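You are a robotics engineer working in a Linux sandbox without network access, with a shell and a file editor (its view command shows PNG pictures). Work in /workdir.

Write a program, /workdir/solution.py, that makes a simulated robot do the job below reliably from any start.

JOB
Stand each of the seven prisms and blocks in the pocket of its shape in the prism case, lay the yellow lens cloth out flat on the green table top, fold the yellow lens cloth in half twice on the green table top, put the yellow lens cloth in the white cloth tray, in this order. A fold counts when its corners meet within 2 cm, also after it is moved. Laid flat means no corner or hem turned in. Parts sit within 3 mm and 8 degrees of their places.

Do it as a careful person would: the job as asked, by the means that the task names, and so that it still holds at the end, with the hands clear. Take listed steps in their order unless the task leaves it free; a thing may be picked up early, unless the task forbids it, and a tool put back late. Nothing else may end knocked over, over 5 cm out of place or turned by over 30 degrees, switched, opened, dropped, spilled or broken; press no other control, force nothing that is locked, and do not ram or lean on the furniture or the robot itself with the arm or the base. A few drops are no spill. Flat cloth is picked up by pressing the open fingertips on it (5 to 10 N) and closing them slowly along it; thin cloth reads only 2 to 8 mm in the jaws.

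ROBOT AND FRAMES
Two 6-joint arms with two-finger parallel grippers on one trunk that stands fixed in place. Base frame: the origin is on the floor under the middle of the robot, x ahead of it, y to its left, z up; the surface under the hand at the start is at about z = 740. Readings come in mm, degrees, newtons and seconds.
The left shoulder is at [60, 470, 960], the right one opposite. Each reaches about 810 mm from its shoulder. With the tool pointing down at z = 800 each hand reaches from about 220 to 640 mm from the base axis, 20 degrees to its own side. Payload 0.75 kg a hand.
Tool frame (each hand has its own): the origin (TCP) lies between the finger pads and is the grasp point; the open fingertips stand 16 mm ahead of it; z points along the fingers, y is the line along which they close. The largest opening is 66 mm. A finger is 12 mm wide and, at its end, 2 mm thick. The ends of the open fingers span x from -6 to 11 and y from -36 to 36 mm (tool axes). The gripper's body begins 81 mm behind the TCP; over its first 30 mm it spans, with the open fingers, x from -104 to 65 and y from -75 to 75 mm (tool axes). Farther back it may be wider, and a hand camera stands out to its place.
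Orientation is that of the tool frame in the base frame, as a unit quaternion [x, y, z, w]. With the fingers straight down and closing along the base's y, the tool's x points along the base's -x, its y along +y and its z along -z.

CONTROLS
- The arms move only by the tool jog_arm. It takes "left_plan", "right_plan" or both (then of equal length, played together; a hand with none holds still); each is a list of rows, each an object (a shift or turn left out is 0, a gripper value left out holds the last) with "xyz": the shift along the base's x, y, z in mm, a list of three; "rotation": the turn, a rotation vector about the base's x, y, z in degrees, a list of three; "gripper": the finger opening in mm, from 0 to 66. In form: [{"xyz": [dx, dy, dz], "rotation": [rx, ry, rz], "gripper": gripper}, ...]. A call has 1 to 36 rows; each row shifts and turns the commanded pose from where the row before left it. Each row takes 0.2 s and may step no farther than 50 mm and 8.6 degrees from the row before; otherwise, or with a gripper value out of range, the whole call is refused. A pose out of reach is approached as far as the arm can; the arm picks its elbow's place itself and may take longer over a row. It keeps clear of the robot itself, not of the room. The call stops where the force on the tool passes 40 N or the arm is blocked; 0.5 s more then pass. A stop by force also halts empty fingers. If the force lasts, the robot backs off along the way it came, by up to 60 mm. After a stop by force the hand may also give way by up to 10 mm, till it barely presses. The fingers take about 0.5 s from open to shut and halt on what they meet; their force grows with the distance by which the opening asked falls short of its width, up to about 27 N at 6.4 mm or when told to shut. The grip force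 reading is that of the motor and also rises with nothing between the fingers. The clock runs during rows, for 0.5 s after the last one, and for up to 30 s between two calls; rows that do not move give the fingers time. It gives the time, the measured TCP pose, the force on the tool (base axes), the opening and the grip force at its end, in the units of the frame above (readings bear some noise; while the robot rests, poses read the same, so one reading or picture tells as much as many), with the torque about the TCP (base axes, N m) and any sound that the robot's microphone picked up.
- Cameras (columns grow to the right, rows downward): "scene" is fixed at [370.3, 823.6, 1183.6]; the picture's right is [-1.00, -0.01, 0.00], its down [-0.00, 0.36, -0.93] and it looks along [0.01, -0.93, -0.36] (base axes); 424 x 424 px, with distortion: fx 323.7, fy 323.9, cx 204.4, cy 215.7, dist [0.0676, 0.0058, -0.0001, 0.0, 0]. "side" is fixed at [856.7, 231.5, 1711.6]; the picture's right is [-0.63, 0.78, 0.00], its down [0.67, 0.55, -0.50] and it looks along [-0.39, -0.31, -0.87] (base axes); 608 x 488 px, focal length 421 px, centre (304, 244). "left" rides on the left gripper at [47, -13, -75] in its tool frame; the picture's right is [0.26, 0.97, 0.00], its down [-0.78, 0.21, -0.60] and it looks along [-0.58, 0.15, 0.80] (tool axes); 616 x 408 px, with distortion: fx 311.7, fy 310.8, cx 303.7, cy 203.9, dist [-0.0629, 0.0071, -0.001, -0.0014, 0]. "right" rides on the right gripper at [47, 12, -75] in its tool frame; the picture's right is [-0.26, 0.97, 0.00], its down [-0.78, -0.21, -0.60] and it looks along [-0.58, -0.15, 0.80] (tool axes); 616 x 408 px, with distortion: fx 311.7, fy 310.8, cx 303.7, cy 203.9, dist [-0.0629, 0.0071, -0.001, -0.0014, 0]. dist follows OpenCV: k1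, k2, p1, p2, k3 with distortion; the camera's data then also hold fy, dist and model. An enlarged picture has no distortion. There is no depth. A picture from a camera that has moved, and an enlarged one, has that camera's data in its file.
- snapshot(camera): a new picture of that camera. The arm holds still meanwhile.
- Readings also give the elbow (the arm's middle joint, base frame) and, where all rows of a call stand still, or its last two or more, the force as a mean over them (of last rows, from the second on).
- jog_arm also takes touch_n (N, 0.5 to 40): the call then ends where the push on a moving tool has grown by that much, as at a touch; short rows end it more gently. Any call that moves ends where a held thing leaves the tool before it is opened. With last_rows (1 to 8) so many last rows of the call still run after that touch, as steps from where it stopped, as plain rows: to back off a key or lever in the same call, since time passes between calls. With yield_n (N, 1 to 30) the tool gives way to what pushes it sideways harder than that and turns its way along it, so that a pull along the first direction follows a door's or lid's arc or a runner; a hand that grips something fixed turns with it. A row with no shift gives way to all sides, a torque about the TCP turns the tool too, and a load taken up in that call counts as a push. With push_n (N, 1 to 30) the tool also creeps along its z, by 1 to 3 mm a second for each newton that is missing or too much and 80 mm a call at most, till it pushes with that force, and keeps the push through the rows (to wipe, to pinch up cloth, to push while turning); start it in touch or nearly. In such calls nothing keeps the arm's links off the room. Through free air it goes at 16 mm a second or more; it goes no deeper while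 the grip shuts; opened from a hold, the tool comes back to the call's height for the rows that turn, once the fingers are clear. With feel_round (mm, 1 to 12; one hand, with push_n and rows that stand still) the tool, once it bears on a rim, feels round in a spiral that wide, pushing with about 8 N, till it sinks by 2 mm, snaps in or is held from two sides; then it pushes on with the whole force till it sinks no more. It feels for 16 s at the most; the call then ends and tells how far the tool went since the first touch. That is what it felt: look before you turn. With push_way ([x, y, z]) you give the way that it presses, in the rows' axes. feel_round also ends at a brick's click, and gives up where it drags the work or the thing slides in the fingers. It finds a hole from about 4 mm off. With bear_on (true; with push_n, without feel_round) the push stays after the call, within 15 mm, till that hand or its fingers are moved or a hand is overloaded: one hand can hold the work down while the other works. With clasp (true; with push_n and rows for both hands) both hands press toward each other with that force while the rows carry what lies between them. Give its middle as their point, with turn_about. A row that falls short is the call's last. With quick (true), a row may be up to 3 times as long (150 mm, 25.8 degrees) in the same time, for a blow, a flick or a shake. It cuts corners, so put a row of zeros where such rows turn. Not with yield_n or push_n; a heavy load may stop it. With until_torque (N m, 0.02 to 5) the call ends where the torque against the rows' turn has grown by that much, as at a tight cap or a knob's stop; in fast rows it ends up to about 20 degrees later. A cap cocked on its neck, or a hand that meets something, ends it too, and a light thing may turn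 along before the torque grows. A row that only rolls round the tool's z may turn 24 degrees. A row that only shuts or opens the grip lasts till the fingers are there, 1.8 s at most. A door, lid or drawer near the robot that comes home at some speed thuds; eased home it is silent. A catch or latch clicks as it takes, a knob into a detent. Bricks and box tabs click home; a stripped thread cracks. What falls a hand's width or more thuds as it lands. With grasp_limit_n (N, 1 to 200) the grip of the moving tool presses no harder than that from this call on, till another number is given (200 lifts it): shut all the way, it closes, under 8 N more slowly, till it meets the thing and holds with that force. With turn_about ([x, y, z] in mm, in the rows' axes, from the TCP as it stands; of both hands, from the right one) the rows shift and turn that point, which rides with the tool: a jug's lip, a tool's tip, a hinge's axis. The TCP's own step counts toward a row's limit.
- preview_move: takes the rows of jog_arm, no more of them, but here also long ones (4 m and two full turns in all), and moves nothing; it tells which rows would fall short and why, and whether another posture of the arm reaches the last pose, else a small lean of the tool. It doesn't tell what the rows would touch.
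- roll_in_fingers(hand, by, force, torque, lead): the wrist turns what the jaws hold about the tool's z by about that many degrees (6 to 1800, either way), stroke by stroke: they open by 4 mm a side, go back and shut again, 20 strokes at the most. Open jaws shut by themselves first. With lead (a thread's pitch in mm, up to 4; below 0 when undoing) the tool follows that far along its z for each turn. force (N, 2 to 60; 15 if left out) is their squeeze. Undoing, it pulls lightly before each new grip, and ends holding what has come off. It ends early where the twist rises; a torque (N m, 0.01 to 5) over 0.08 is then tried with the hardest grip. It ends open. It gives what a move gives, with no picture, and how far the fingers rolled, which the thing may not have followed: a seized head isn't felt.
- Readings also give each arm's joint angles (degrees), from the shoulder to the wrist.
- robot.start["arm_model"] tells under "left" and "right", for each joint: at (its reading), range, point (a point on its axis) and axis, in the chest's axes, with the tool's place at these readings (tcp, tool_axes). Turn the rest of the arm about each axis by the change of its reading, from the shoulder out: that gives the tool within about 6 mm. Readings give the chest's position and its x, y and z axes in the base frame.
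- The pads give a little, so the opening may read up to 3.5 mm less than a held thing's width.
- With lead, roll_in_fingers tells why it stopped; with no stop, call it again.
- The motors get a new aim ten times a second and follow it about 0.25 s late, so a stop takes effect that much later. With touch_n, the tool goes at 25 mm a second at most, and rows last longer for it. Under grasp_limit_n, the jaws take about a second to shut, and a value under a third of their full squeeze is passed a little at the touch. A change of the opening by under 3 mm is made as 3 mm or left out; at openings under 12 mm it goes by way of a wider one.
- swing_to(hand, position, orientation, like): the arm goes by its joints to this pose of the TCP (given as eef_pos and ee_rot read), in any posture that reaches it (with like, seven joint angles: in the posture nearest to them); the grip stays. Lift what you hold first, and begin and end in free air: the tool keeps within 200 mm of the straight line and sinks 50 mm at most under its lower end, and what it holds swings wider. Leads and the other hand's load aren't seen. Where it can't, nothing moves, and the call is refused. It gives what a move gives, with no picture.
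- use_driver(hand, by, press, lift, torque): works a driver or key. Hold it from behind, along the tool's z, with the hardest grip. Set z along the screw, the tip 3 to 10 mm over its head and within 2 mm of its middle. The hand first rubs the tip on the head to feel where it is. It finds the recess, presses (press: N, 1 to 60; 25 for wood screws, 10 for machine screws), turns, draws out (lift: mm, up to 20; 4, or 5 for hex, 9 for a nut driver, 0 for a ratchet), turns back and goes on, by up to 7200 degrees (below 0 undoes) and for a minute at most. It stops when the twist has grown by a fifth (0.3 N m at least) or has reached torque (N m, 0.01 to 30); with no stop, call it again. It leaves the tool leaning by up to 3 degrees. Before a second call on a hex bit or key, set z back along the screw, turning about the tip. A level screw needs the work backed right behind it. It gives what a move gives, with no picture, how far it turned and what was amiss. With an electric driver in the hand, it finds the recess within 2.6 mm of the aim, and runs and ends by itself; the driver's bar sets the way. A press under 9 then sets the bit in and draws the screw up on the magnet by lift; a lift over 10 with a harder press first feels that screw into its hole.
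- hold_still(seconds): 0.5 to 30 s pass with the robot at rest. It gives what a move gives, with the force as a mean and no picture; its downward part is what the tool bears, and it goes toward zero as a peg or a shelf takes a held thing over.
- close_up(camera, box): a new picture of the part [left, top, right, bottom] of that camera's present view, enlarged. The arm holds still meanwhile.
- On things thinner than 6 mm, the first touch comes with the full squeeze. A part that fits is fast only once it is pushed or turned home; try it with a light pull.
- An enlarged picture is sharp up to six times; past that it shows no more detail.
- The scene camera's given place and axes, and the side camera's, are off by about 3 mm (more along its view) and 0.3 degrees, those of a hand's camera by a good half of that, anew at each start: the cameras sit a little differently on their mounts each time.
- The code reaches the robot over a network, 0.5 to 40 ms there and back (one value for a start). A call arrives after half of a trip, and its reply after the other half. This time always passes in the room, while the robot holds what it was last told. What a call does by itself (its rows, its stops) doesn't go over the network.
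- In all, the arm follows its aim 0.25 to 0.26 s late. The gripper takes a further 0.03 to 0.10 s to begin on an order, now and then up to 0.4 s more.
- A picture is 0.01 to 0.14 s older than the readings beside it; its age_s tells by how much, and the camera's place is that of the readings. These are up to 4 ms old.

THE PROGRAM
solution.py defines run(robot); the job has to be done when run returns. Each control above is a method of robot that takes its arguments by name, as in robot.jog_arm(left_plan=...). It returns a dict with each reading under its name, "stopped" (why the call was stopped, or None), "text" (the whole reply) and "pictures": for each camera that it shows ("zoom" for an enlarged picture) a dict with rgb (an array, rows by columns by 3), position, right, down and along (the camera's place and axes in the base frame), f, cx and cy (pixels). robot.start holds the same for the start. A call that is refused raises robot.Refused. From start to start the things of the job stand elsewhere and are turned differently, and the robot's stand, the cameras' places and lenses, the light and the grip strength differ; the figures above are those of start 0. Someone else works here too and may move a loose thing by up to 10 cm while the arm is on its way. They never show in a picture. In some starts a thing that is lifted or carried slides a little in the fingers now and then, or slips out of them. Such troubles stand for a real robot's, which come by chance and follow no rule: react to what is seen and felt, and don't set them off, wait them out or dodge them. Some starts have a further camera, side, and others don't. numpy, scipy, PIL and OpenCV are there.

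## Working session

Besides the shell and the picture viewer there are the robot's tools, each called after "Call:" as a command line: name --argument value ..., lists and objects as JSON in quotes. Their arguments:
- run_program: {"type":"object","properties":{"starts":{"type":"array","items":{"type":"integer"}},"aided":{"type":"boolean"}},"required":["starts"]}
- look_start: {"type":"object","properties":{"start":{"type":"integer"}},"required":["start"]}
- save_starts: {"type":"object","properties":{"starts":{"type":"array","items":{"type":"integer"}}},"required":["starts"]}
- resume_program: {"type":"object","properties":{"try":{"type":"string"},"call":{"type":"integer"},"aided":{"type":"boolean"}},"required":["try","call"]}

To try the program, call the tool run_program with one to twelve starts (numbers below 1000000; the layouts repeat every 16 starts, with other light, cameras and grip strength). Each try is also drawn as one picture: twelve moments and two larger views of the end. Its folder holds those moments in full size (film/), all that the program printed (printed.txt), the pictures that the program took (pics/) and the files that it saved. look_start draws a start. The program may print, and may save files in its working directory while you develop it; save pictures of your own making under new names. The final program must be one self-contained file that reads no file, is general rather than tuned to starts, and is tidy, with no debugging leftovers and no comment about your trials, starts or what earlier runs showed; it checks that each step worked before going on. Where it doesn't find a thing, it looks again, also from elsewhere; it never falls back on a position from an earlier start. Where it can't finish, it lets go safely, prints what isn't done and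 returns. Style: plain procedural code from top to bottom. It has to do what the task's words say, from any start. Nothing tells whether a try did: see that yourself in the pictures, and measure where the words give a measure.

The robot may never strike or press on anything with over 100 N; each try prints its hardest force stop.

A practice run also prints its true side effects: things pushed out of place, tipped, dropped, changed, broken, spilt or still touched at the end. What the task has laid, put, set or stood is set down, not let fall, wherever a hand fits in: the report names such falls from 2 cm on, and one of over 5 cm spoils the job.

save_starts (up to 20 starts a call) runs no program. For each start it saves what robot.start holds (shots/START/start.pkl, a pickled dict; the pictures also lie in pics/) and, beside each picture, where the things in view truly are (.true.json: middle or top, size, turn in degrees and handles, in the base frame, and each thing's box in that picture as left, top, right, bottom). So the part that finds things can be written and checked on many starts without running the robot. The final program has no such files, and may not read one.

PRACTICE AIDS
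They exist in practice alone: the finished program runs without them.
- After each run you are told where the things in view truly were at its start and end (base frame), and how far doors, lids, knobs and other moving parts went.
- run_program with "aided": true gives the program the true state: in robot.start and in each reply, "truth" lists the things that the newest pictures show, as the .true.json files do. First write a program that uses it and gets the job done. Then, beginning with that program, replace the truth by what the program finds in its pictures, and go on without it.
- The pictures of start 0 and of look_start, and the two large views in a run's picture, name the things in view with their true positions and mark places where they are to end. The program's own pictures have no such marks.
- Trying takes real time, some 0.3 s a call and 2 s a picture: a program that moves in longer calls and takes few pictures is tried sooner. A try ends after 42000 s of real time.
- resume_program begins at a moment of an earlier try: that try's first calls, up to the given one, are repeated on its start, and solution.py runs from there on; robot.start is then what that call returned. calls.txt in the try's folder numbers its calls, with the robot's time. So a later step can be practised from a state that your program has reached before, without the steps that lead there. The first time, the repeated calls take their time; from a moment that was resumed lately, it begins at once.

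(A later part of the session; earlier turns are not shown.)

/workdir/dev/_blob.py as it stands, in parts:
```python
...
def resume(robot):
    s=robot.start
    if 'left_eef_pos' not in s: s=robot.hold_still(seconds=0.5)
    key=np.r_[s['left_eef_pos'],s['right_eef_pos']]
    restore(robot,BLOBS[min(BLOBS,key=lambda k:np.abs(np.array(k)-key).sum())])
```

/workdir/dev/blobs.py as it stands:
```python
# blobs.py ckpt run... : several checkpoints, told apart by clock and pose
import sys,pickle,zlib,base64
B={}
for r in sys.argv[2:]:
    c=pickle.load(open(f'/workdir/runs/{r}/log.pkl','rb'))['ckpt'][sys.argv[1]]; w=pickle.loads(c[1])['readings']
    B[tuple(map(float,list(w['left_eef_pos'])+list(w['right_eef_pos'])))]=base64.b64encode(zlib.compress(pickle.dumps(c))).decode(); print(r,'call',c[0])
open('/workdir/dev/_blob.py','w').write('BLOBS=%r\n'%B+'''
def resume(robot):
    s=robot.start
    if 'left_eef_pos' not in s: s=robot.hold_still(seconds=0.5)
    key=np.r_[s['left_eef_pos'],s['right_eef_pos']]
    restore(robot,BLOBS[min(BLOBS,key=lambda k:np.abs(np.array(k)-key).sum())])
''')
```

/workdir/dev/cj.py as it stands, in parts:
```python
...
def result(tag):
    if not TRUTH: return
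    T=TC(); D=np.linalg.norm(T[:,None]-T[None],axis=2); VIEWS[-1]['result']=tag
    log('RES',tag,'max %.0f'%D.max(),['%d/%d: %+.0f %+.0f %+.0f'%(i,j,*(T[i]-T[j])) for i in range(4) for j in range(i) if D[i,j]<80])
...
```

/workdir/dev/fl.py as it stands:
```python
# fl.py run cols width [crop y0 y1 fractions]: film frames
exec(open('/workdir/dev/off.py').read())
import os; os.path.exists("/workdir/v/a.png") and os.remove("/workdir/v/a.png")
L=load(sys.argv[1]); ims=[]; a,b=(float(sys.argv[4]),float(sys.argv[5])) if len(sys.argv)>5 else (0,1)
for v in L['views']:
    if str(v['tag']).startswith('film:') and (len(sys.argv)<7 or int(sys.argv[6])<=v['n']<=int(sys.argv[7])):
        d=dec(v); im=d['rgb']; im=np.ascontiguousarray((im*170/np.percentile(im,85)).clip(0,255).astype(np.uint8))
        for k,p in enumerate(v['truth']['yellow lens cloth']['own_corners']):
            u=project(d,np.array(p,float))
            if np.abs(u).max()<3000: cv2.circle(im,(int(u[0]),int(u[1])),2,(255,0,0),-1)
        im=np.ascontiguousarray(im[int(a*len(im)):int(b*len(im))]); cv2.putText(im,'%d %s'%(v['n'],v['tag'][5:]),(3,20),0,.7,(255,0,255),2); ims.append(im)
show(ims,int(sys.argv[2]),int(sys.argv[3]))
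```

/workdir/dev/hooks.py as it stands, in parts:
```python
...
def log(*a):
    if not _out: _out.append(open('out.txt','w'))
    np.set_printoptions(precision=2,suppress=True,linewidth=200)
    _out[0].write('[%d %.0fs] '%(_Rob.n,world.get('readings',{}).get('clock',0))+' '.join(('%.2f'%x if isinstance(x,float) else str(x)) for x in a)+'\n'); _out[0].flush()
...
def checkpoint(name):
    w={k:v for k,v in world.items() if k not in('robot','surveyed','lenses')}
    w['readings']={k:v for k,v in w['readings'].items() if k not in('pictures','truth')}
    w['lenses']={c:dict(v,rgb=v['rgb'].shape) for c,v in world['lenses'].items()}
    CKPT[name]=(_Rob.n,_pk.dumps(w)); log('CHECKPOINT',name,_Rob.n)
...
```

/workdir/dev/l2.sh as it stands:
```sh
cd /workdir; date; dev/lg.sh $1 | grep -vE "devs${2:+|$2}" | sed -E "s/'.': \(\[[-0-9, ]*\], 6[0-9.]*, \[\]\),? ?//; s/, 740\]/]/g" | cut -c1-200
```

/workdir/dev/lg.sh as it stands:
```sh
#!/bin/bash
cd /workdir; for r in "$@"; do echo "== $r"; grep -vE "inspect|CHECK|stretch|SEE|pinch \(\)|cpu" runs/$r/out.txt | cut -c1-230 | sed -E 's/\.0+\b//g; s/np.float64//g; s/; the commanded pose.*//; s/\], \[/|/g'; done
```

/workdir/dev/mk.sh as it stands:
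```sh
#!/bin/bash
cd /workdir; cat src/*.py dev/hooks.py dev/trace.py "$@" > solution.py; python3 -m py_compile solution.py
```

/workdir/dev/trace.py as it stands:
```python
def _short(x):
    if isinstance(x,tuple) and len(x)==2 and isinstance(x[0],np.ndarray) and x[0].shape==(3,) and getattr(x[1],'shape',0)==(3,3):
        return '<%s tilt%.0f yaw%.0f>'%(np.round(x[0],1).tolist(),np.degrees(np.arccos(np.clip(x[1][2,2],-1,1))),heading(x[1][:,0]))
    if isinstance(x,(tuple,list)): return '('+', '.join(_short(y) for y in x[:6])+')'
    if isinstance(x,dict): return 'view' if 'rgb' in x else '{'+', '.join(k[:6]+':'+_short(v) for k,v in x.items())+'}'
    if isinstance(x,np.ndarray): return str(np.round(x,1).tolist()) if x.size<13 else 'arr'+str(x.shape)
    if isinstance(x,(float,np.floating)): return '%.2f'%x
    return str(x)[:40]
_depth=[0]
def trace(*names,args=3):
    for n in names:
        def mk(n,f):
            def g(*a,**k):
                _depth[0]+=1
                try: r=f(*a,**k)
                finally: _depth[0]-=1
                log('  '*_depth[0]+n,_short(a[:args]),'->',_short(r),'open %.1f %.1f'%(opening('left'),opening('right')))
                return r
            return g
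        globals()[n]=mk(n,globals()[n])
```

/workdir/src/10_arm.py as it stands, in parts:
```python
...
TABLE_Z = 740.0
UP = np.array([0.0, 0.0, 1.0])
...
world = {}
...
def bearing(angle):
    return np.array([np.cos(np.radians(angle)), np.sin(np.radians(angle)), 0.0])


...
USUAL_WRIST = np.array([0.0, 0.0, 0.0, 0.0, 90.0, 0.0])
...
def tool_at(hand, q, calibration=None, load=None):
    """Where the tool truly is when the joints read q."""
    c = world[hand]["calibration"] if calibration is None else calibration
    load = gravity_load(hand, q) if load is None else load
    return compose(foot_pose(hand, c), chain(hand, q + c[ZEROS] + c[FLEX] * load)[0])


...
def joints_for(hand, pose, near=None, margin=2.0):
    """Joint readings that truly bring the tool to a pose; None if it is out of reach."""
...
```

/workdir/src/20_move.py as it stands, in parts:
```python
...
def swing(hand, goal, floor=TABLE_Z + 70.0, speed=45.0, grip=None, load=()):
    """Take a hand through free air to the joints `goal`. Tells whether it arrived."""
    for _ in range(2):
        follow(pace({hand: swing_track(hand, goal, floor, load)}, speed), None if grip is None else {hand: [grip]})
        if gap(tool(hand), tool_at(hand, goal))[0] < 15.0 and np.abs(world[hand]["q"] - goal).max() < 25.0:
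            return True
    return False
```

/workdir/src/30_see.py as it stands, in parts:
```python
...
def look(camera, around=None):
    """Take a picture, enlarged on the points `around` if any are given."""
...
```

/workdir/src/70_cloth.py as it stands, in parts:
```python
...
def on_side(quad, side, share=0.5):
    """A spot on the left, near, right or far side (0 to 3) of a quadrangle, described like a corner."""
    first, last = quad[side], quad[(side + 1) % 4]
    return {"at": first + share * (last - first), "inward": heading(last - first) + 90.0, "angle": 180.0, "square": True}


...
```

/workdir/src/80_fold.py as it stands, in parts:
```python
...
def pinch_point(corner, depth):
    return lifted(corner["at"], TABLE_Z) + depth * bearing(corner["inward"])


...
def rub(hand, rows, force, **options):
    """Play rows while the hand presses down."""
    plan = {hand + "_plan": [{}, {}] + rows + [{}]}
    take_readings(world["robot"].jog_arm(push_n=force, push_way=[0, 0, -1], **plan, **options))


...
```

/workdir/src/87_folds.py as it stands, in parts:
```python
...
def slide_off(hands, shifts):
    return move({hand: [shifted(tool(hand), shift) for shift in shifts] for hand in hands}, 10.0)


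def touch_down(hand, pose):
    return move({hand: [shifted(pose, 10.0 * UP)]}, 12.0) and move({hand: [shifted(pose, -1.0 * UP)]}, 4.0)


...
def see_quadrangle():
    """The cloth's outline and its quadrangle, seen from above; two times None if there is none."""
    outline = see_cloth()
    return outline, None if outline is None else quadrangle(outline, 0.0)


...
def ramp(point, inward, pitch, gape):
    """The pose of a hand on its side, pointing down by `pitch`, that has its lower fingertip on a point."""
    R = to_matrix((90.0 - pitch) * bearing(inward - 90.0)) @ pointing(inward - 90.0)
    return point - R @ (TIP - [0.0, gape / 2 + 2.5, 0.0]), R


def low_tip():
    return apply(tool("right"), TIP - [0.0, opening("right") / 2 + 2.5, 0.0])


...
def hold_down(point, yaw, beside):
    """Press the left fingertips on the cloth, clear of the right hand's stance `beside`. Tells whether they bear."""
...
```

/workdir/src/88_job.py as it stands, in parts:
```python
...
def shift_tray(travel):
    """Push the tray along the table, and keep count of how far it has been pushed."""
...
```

View /workdir/v/a.png

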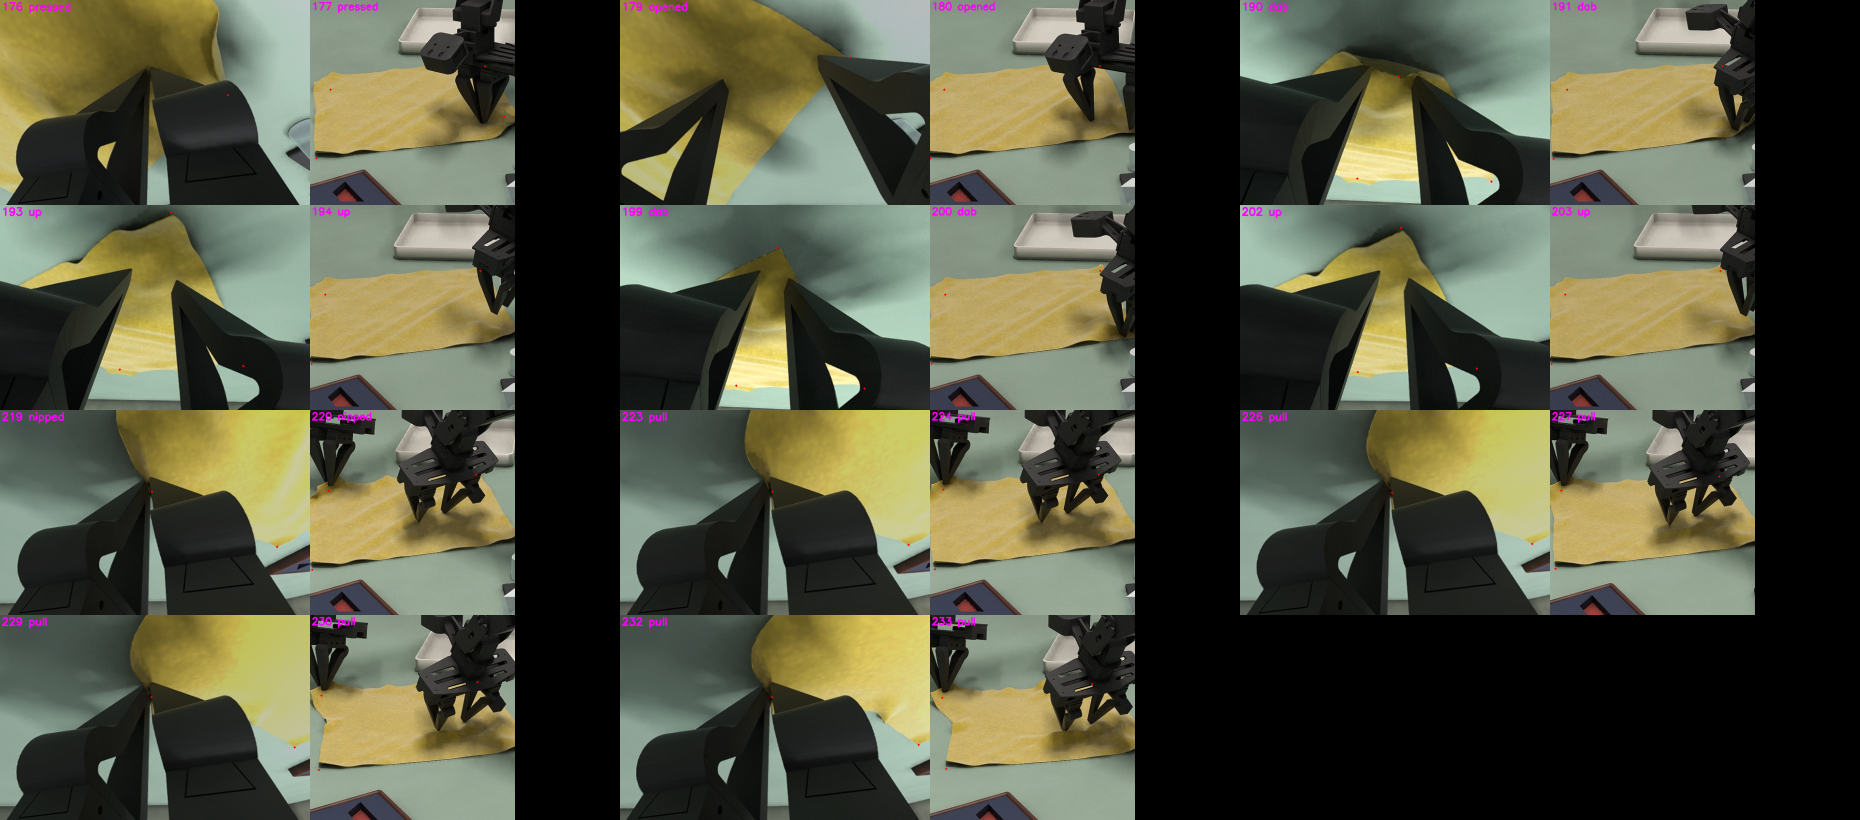

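```bash
cd /workdir && for s in 44 45 46 47 48 49 50 51 52 54 56 57; do grep -h "] place" runs/077_start$s/out.txt | cut -c1-100; grep -E "PINCH|NO PLAN|lay_down" runs/077_start$s/out.txt | grep -B3 "lay_down () -> None" | grep -vE "^--|lay_down \(\) -> [0-9]" | sed -E 's/\.[0-9]+\b//g; s/\], \[/|/g; s/touch.*//; s/ nip//; s/^\[([0-9]+) [0-9]+s\]/\1/; s/ang [0-9]+ //; s/\|.*\|/ .. /' | tr '\n' ';' | sed 's/None open \([0-9 ]*\);/None \1\n/g' | head -4; done
```

```text
[41 68s] place [358. -60. 740.] [420.   0. 740.] 0.00 tray [ 364. -244.  743.] 6.00
[41 65s] place [358. -60. 740.] [420.   0. 740.] 0.00 tray [ 368. -214.  743.] 6.00
131 PINCH l 9 off 14 lean 30 r 646 k2 d83 z0 open 1 ;131 PINCH r 9 off 45 lean -30 r 645 k1 d2 z8 open 1 ;138 NO PLAN ([665, 150, 1083 .. 312, 150, 758]);138 lay_down () -> None 1 1
276 PINCH l 9 off -30 lean -30 r 627 k2 d38 z10 open 2 ;276 PINCH r 9 off 30 lean 15 r 595 k3 d10 z16 open 1 ;279 NO PLAN ([665, 121, 1083 .. 312, 121, 758]);279 lay_down () -> None 2 1
347 PINCH l 9 off -45 lean 0 r 570 k2 d102 z2 open 1 ;347 PINCH r 9 off 45 lean 15 r 582 k3 d1 z29 open 2 ;352 NO PLAN ([665, 118, 1083 .. 312, 118, 758]);352 lay_down () -> None 1 2
[46 81s] place [358. -80. 740.] [ 450. -105.  740.] 5.00 tray [ 340. -386.  743.] -10.50
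248 PINCH l 9 off 15 lean 15 r 531 k1 d5 z11 open 1 ;248 PINCH r 9 off -45 lean -15 r 325 k2 d5 z7 open 1 ;251 lay_down () -> None 1 1
[45 71s] place [ 358. -140.  740.] [ 420. -180.  740.] 0.00 tray [ 390. -426.  743.] -6.00
116 PINCH l 9 off 45 lean 0 r 569 k0 d1 z0 open 1 ;116 PINCH r 9 off 45 lean -15 r 330 k3 d4 z0 open 1 ;120 NO PLAN ([665, -53, 1083 .. 312, -53, 758]);120 lay_down () -> None 1 1
139 PINCH l 9 off -45 lean -15 r 576 k2 d2 z0 open 1 ;139 PINCH r 9 off 45 lean 0 r 465 k3 d61 z0 open 1 ;145 NO PLAN ([665, -87, 1083 .. 312, -87, 758]);145 lay_down () -> None 1 1
163 PINCH l 9 off -45 lean 30 r 673 k3 d29 z0 open 2 ;163 PINCH r 9 off 0 lean 0 r 377 k0 d2 z10 open 1 ;173 NO PLAN ([665, -49, 1083 .. 312, -49, 758]);173 lay_down () -> None 2 1
207 PINCH l 9 off 15 lean 15 r 628 k1 d3 z1 open 1 ;207 PINCH r 9 off 30 lean 0 r 498 k0 d7 z7 open 3 ;210 NO PLAN ([665, -67, 1083 .. 312, -67, 758]);210 lay_down () -> None 1 3
[45 72s] place [ 358. -140.  740.] [ 410. -190.  740.] 0.00 tray [ 378. -448.  743.] 6.00
134 PINCH l 9 off 0 lean 30 r 673 k3 d40 z1 open 1 ;134 PINCH r 9 off -45 lean 0 r 463 k0 d79 z7 open 1 ;142 NO PLAN ([655, -60, 1083 .. 302, -60, 758]);142 lay_down () -> None 1 1
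160 PINCH l 9 off -15 lean 47 r 720 k1 d21 z12 open 2 ;160 PINCH r 9 off -15 lean 0 r 421 k2 d42 z12 open 2 ;171 NO PLAN ([205, -99, 1083 .. 517, -99, 758]);171 lay_down () -> None 2 2
245 PINCH l 9 off -45 lean 15 r 569 k3 d2 z0 open 1 ;245 PINCH r 9 off 0 lean 0 r 451 k0 d16 z30 open 3 ;253 NO PLAN ([655, -61, 1083 .. 302, -61, 758]);253 lay_down () -> None 1 1
270 PINCH l 9 off -45 lean 15 r 609 k0 d43 z3 open 1 ;270 PINCH r 9 off 0 lean 15 r 595 k1 d8 z20 open 1 ;276 NO PLAN ([205, -88, 1083 .. 517, -88, 758]);276 lay_down () -> None 1 1
[41 63s] place [358. -60. 740.] [420.   0. 740.] 0.00 tray [ 382. -246.  743.] -18.00
189 PINCH l 9 off -45 lean -30 r 649 k1 d3 z8 open 1 ;189 PINCH r 9 off -15 lean 30 r 628 k2 d32 z16 open 2 ;193 NO PLAN ([665, 130, 1083 .. 312, 130, 758]);193 lay_down () -> None 1 1
[45 74s] place [ 358. -100.  740.] [ 420. -170.  740.] 0.00 tray [ 372. -390.  743.] 10.50
100 PINCH l 9 off 30 lean 15 r 587 k0 d7 z0 open 1 ;100 PINCH r 9 off 45 lean 0 r 354 k3 d4 z0 open 1 ;105 NO PLAN ([665, -44, 1083 .. 312, -44, 758]);105 lay_down () -> None 1 1
123 PINCH r 9 off 0 lean -15 r 337 k0 d7 z0 open 1 ;132 PINCH r 14 off 0 lean -15 r 322 k0 d17 z0 open 1 ;139 NO PLAN ([665, -24, 1083 .. 312, -24, 758]);139 lay_down () -> None 1 1
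181 PINCH l 9 off -45 lean 15 r 605 k2 d21 z0 open 2 ;181 PINCH r 9 off -45 lean 0 r 372 k1 d5 z0 open 1 ;188 NO PLAN ([665, -38, 1083 .. 312, -38, 758]);188 lay_down () -> None 2 1
252 PINCH l 9 off 45 lean 15 r 591 k1 d14 z-1 open 2 ;252 PINCH r 9 off 15 lean 0 r 427 k2 d6 z21 open 1 ;259 NO PLAN ([665, -52, 1083 .. 312, -52, 758]);259 lay_down () -> None 2 1
[41 63s] place [358. -60. 740.] [420.   0. 740.] 0.00 tray [ 384. -160.  743.] -13.50
[46 79s] place [ 358. -110.  740.] [ 420. -120.  740.] 0.00 tray [ 378. -420.  743.] 6.00
134 PINCH l 9 off 15 lean 15 r 483 k3 d3 z0 open 1 ;134 PINCH r 9 off 45 lean -15 r 331 k2 d2 z0 open 1 ;141 lay_down () -> None 1 1
202 PINCH l 9 off 0 lean 15 r 510 k0 d2 z0 open 3 ;202 PINCH r 9 off 0 lean 15 r 576 k1 d14 z0 open 1 ;203 lay_down () -> None 2 1
221 PINCH l 9 off 15 lean 15 r 531 k1 d13 z0 open 1 ;221 PINCH r 9 off 45 lean -15 r 378 k0 d14 z3 open 7 ;224 NO PLAN ([665, -19, 1083 .. 312, -19, 758]);224 lay_down () -> None 1 1
309 PINCH l 9 off 0 lean 15 r 583 k3 d74 z5 open 1 ;309 PINCH r 9 off 45 lean -15 r 303 k0 d5 z11 open 1 ;316 NO PLAN ([665, -25, 1083 .. 312, -25, 758]);316 lay_down () -> None 1 1
[41 66s] place [358. -60. 740.] [420.   0. 740.] 0.00 tray [ 378. -208.  743.] 13.50
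[41 64s] place [358. -60. 740.] [420.   0. 740.] 0.00 tray [ 394. -222.  743.] -13.50
[41 65s] place [358. -60. 740.] [420.   0. 740.] 0.00 tray [ 388. -144.  743.] 18.00
```

```bash
cd /workdir && python3 dev/sv.py 8 235 077_start47 077_start50 077_start49:60:125; for s in 54 56 57; do dev/l2.sh 077_start$s "probe|true|nip|CHOSE|lay_down|tray|trail|calib" | tail -n +3| cut -c1-170; done
```

```text
[143 264s] RES flat max 401 []
[143 264s] fold once 3 [(36.28452938147808), (16.212438497069613)] [[565, 149|278, 145|272, -142|558, -141]]
[151 276s] EARLY 2.30 3.90
[152 287s] PINCH r 1 13 off 0 lean 30 ang 180 r 624 k3 d43 z9 open 1.80 touch [30. -6.] pin [ 19. -11.]
[152 287s] PINCH l 1 13 off 0 lean 30 ang 180 r 621 k2 d28 z13 open 2.30 touch [31.  6.] pin [18.  8.]
[152 287s]   grab () -> [30.8, 0.1, 0] open 2.3 1.8
[156 296s]    displacement [ 18.28 -12.17  -1.21] 65 85 2.26
[159 298s]    displacement [-0.4  -3.04  0.64] 43 85 2.52
[167 306s] fold_once () -> 3 open 35.9 35.6
[170 309s] RES fold1 max 286 ['2/1: -1 +2 +0', '3/0: -14 +3 +9']
[170 309s] MEASURES [143. 292. 141. 289.] 4
[195 352s] RES creased1 max 285 ['2/1: -1 +2 +0', '3/0: -9 +7 +5']
[195 352s] MEASURES [143. 287. 144. 293.] 5
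[205 368s]    level 1.80 1.57 [1.58] [0.28 0.29]
[206 372s] PINCH r 2 14 off 10 lean 0 ang 180 r 425 k3 d67 z5 open 3.60 touch [39. -1.] pin [38. -1.]
[206 372s]   grab () -> [39, -0.6, 0] open 66 3.6
[208 376s]    displacement [1.93 0.58 1.34] 44 129 0.78
[210 378s]    displacement [-0.15  0.72  0.85] 35 129 0.66
[221 385s] fold_again () -> True open 66 19.8
[224 388s] RES fold2 max 80 ['1/0: -9 +72 +4', '2/0: -12 +79 +0', '2/1: -3 +7 -4', '3/0: +0 +29 +29', '3/1: +9 -43 +25', '3/2: +12 -50 +29']
[224 388s] MEASURES [143. 136. 149. 140.] 8
[250 432s] RES creased2 max 85 ['1/0: -11 +76 +4', '2/1: -5 +7 -4', '3/0: +0 +28 +26', '3/1: +11 -48 +22', '3/2: +16 -55 +26']
[250 432s] MEASURES [145. 138. 148. 144.] 8
[264 460s] scooped [19.37 -5.01 -1.34] 2.90
[273 475s] stow () -> True open 45.5 23.4
[275 478s] RES stowed max 34 ['1/0: -10 -3 -17', '2/0: -25 +1 -23', '2/1: -15 +4 -6', '3/0: -5 -2 -2', '3/1: +5 +1 +15', '3/2: +20 -3 +21']
[275 478s] MEASURES [154. 145. 142. 144.] 5
[275 478s] FAILED None
[285 495s] pushed [-6. -2.  0.]
[285 495s] RES end max 35 ['1/0: -10 -3 -17', '2/0: -26 +1 -23', '2/1: -16 +4 -6', '3/0: -6 -1 -2', '3/1: +4 +2 +15', '3/2: +20 -2 +21']
[223 397s] EARLY 1.40 3.90
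[233 424s] RES flat max 410 []
[233 424s] fold once 1 [(29.90638498308396), (24.25243177619556)] [[579, 110|289, 149|261, -132|546, -181]]
[241 438s] EARLY 4.60 2.50
[242 439s] PINCH l 1 13 off -10 lean -15 ang 180 r 428 k0 d42 z0 open 1.80 touch [33. -6.] pin [30. -8.]
[242 439s] PINCH r 1 13 off 0 lean 0 ang 180 r 433 k1 d29 z0 open 1.80 touch [34.  1.] pin [35.  6.]
[242 439s]   grab () -> [33.4, -2.4, 0] open 1.8 1.8
[246 448s]    displacement [-22.68   0.71  -2.02] 62 85 1.58
[249 450s]    displacement [-1.17  0.04 -0.73] 36 85 1.12
[255 456s] fold_once () -> 1 open 36.1 36.1
[258 461s] RES fold1 max 287 ['2/1: -29 -16 +11', '3/0: +6 +10 -7']
[258 461s] MEASURES [146. 289. 143. 297.] 8
[283 504s] RES creased1 max 288 ['2/1: -28 -18 +11', '3/0: +6 +10 -7']
[283 504s] MEASURES [147. 288. 144. 297.] 6
[293 520s]    level 1.80 1.74 [1.87] [-0.03  0.1 ]
[294 524s] PINCH r 2 14 off 0 lean -15 ang 180 r 368 k1 d46 z0 open 2.60 touch [41. -2.] pin [40. -4.]
[294 524s]   grab () -> [40.6, -2.5, 0] open 66 2.6
[296 528s]    displacement [-1.08 -1.88 -0.77] 46 128 1.05
[298 530s]    displacement [-2.34  0.1  -0.02] 37 128 0.81
[309 538s] fold_again () -> True open 66 20.4
[311 542s] RES fold2 max 68 ['1/0: +40 -28 +14', '2/0: +60 -17 +26', '2/1: +20 +11 +12', '3/0: +8 +8 -7', '3/1: -32 +36 -21', '3/2: -52 +25 -33']
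[311 542s] MEASURES [146. 133. 149. 151.] 6
[337 586s] RES creased2 max 25 ['1/0: +21 +4 +13', '2/0: +7 +10 +11', '2/1: -14 +6 -2', '3/0: +5 +8 -4', '3/1: -16 +4 -17', '3/2: -2 -2 -15']
[337 586s] MEASURES [147. 144. 145. 150.] 6
[351 616s] scooped [24.18 -5.15 -0.65] 3.40
[360 631s] stow () -> True open 45.8 23.9
[362 634s] RES stowed max 25 ['1/0: +18 -11 +10', '2/0: +0 -1 +8', '2/1: -18 +10 -2', '3/0: +3 +4 -4', '3/1: -15 +15 -14', '3/2: +3 +5 -12']
[362 634s] MEASURES [147. 141. 142. 147.] 6
[362 634s] FAILED None
[372 650s] pushed [ 8. -6.  0.]
[372 650s] RES end max 25 ['1/0: +18 -11 +10', '2/0: +0 -1 +9', '2/1: -18 +10 -1', '3/0: +3 +4 -4', '3/1: -15 +15 -14', '3/2: +3 +5 -13']
[110 214s] RES flat max 407 []
[110 214s] fold once 3 [(51.44938404615578), (19.51031957857271)] [[558, 101|268, 139|243, -148|521, -185]]
[118 226s] PINCH r 1 13 off 0 lean 15 ang 180 r 572 k0 d47 z7 open 2.20 touch [33. -2.] pin [24. -5.]
[118 226s] PINCH l 1 13 off 10 lean 30 ang 180 r 643 k1 d41 z0 open 2.20 touch [30.  7.] pin [17.  9.]
[118 226s]   grab () -> [31.2, 2.6, 0] open 2.2 2.2
[122 235s]    displacement [-17.97  31.31   3.24] 76 85 3.20
[125 237s]    displacement [ 1.94 -2.22 -4.62] 43 85 2.02
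[131 244s] fold_once () -> 3 open 36.2 36.2
[134 246s] RES fold1 max 296 ['2/1: +4 +18 -10', '3/0: +7 +7 -5']
[134 246s] MEASURES [142. 295. 141. 290.] 7
[159 290s] RES creased1 max 295 ['2/1: +4 +18 -10', '3/0: +8 +7 -7']
[159 290s] MEASURES [143. 292. 142. 289.] 7
[169 307s]    level 1.80 1.26 [1.45] [0.12 0.31]
[170 310s] PINCH r 2 14 off 0 lean 0 ang 180 r 409 k0 d65 z15 open 10.10 touch [40. -2.] pin [40. -4.]
[170 310s]   grab () -> [40.4, -2.4, 0] open 66.1 10.1
[172 315s]    displacement [-1.7   0.07 -0.12] 42 125 0.62
[174 316s]    displacement [-2.01  0.37 -0.09] 29 125 0.34
[185 324s] fold_again () -> True open 66.1 21.1
[188 327s] RES fold2 max 156 ['1/0: +11 -11 -11', '2/0: +15 +6 -18', '2/1: +4 +17 -7']
[188 327s] MEASURES [135. 147. 169. 213.] 15
[188 327s] FAILED the second fold
[198 349s] pushed [-14. -10.   0.]
[198 349s] RES end max 104 ['1/0: +11 -12 -10', '2/0: +15 +4 -16', '2/1: +4 +16 -6']
```

View /workdir/v/a.png

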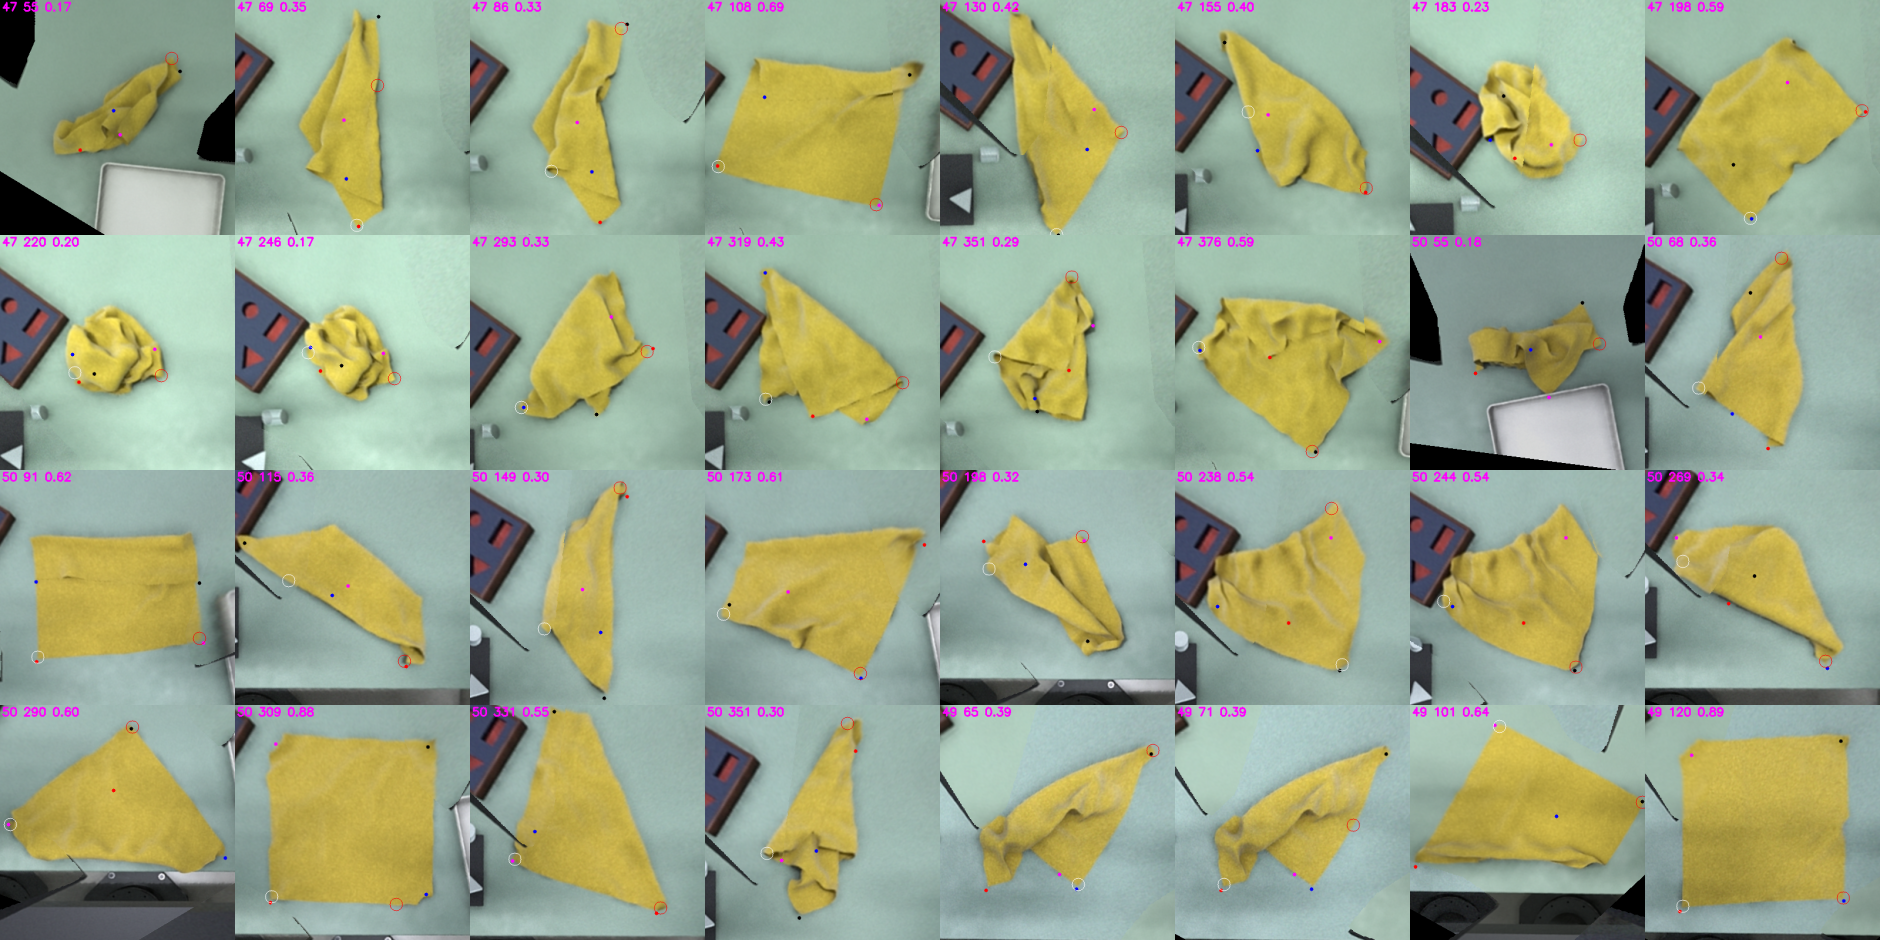

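```bash
cd /workdir && python3 dev/blobs.py strip 077_start57 && cp dev/_blob.py dev/_b57s.py && python3 dev/blobs.py flat 077_start57 && cp dev/_blob.py dev/_b57f.py && cat > dev/e68.py <<'EOF'
def trial(quad,share,depth,pitch,arch,push=3.):
    spine=on_side(quad,2,share)
    inward, out, first = spine["inward"], bearing(spine["inward"]), pinch_point(spine, -14.0)
    over, under = (joints_for("right", ramp(first + shift, inward, pitch, 66.0), USUAL_WRIST) for shift in (40.0 * UP, 34.0 * out))
    swing("right", over, TABLE_Z + 35.0, grip=66.0)
    if not hold_down(pinch_point(spine, depth), inward + 180.0, {"q": under, "pose": tool_at("right", under), "gape": 66.0}): log('no hold'); return
    if arch: rub('left',[{'gripper':g} for g in (42,38,34)],6.,bear_on=True)
    touch_down("right", ramp(first, inward, pitch, 66.0))
    for n in (7,7):
        rub("right", [{"xyz": (3.0 * out).tolist()}] * n, push); world['tag']='film:%d'%((low_tip()-pinch_point(spine,0))@out); look('right'); world['tag']=None
    slide_off(['right'],[3*UP-30*out,30*UP-35*out])
    if arch: rub('left',[{'gripper':g} for g in (38,42,46)],6.)
    slide_off(['left'],[40*UP])
def main(robot):
    resume(robot); shift_tray(np.array([0,-150.,0])); outline,quad=see_quadrangle(); log(quad); checkpoint('room'); result('fold1')
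    for a in ((.5,70,33,0),(.75,40,29,0),(.25,40,29,0),(.5,35,33,1),(.5,35,29,0,6.)):
        trial(quad,*a)
    see_quadrangle(); result('fold1')
EOF
dev/mk.sh dev/_b57s.py dev/cj.py dev/e68.py
```

```text
077_start57 call 156
077_start57 call 110
```

Call:
resume_program --try "077_start57" --call 156 --aided true

```text
start 57: the program ran to its end; ended at 339 s after 30 calls; force stops 0; side effects: optics tray was pushed out of place; picture: runs/079_start57/film.png
truly, at the start (base frame, mm): prism case middle [569.0, 392.0, 749.0], turned -59.0 degrees; triangular prism middle [315.0, 281.0, 761.0], turned 114.0 degrees; half round block middle [309.0, 476.0, 761.0], turned -99.0 degrees; right angle prism middle [373.0, 485.0, 761.0], turned -81.0 degrees; oblong block middle [304.0, 396.0, 761.0], turned -11.0 degrees; round rod lens middle [386.0, 278.0, 761.0], turned 14.0 degrees; splitter cube middle [367.0, 428.0, 761.0], turned -71.0 degrees; trapezoid prism middle [366.0, 366.0, 761.0], turned -103.0 degrees; yellow lens cloth middle [656.0, -263.0, 757.0], its own corners [[602.0, -205.0, 741.0], [672.0, -231.0, 741.0], [726.0, -388.0, 741.0], [670.0, -214.0, 746.0]], 20% lying open; green table top top [635.0, 350.0, 740.0], turned -90.0 degrees; white cloth tray inside top [387.0, -147.0, 743.0], turned -72.0 degrees; white cloth tray middle [387.0, -147.0, 752.0], turned -72.0 degrees; black pad middle [337.0, 400.0, 743.0], turned -91.0 degrees
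truly, at the end (base frame, mm): prism case middle [569.0, 392.0, 749.0], turned -59.0 degrees; triangular prism middle [315.0, 281.0, 761.0], turned 114.0 degrees; half round block middle [309.0, 476.0, 761.0], turned -99.0 degrees; right angle prism middle [373.0, 485.0, 761.0], turned -81.0 degrees; oblong block middle [304.0, 396.0, 761.0], turned -11.0 degrees; round rod lens middle [386.0, 278.0, 761.0], turned 14.0 degrees; splitter cube middle [367.0, 428.0, 761.0], turned -71.0 degrees; trapezoid prism middle [366.0, 366.0, 761.0], turned -103.0 degrees; yellow lens cloth middle [355.0, -30.0, 743.0], its own corners [[407.0, -180.0, 752.0], [430.0, 95.0, 753.0], [434.0, 114.0, 743.0], [413.0, -173.0, 748.0]], 49% lying open; green table top top [635.0, 350.0, 740.0], turned -90.0 degrees; white cloth tray inside top [442.0, -526.0, 743.0], turned -68.0 degrees
```

```bash
cd /workdir && dev/l2.sh 079_start57; python3 dev/fl.py 079_start57 4 440
```

```text
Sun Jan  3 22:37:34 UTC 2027
== 079_start57
[161 299s] push_tray () -> True open 46.1 59.9
[163 302s] tray [ 444. -524.  743.] 21 [20. 10.  0.]
[166 306s] [[ 437.98  113.  ]
 [ 296.8   126.38]
 [ 264.98 -163.94]
 [ 407.93 -172.94]]
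[166 306s] RES fold1 max 295 ['2/1: +4 +18 -10', '3/0: +8 +7 -7']
[180 331s] no hold
[181 332s] no hold
[182 333s] no hold
[183 334s] no hold
[186 339s] RES fold1 max 295 ['2/1: +4 +19 -10', '3/0: +6 +7 -4']
```

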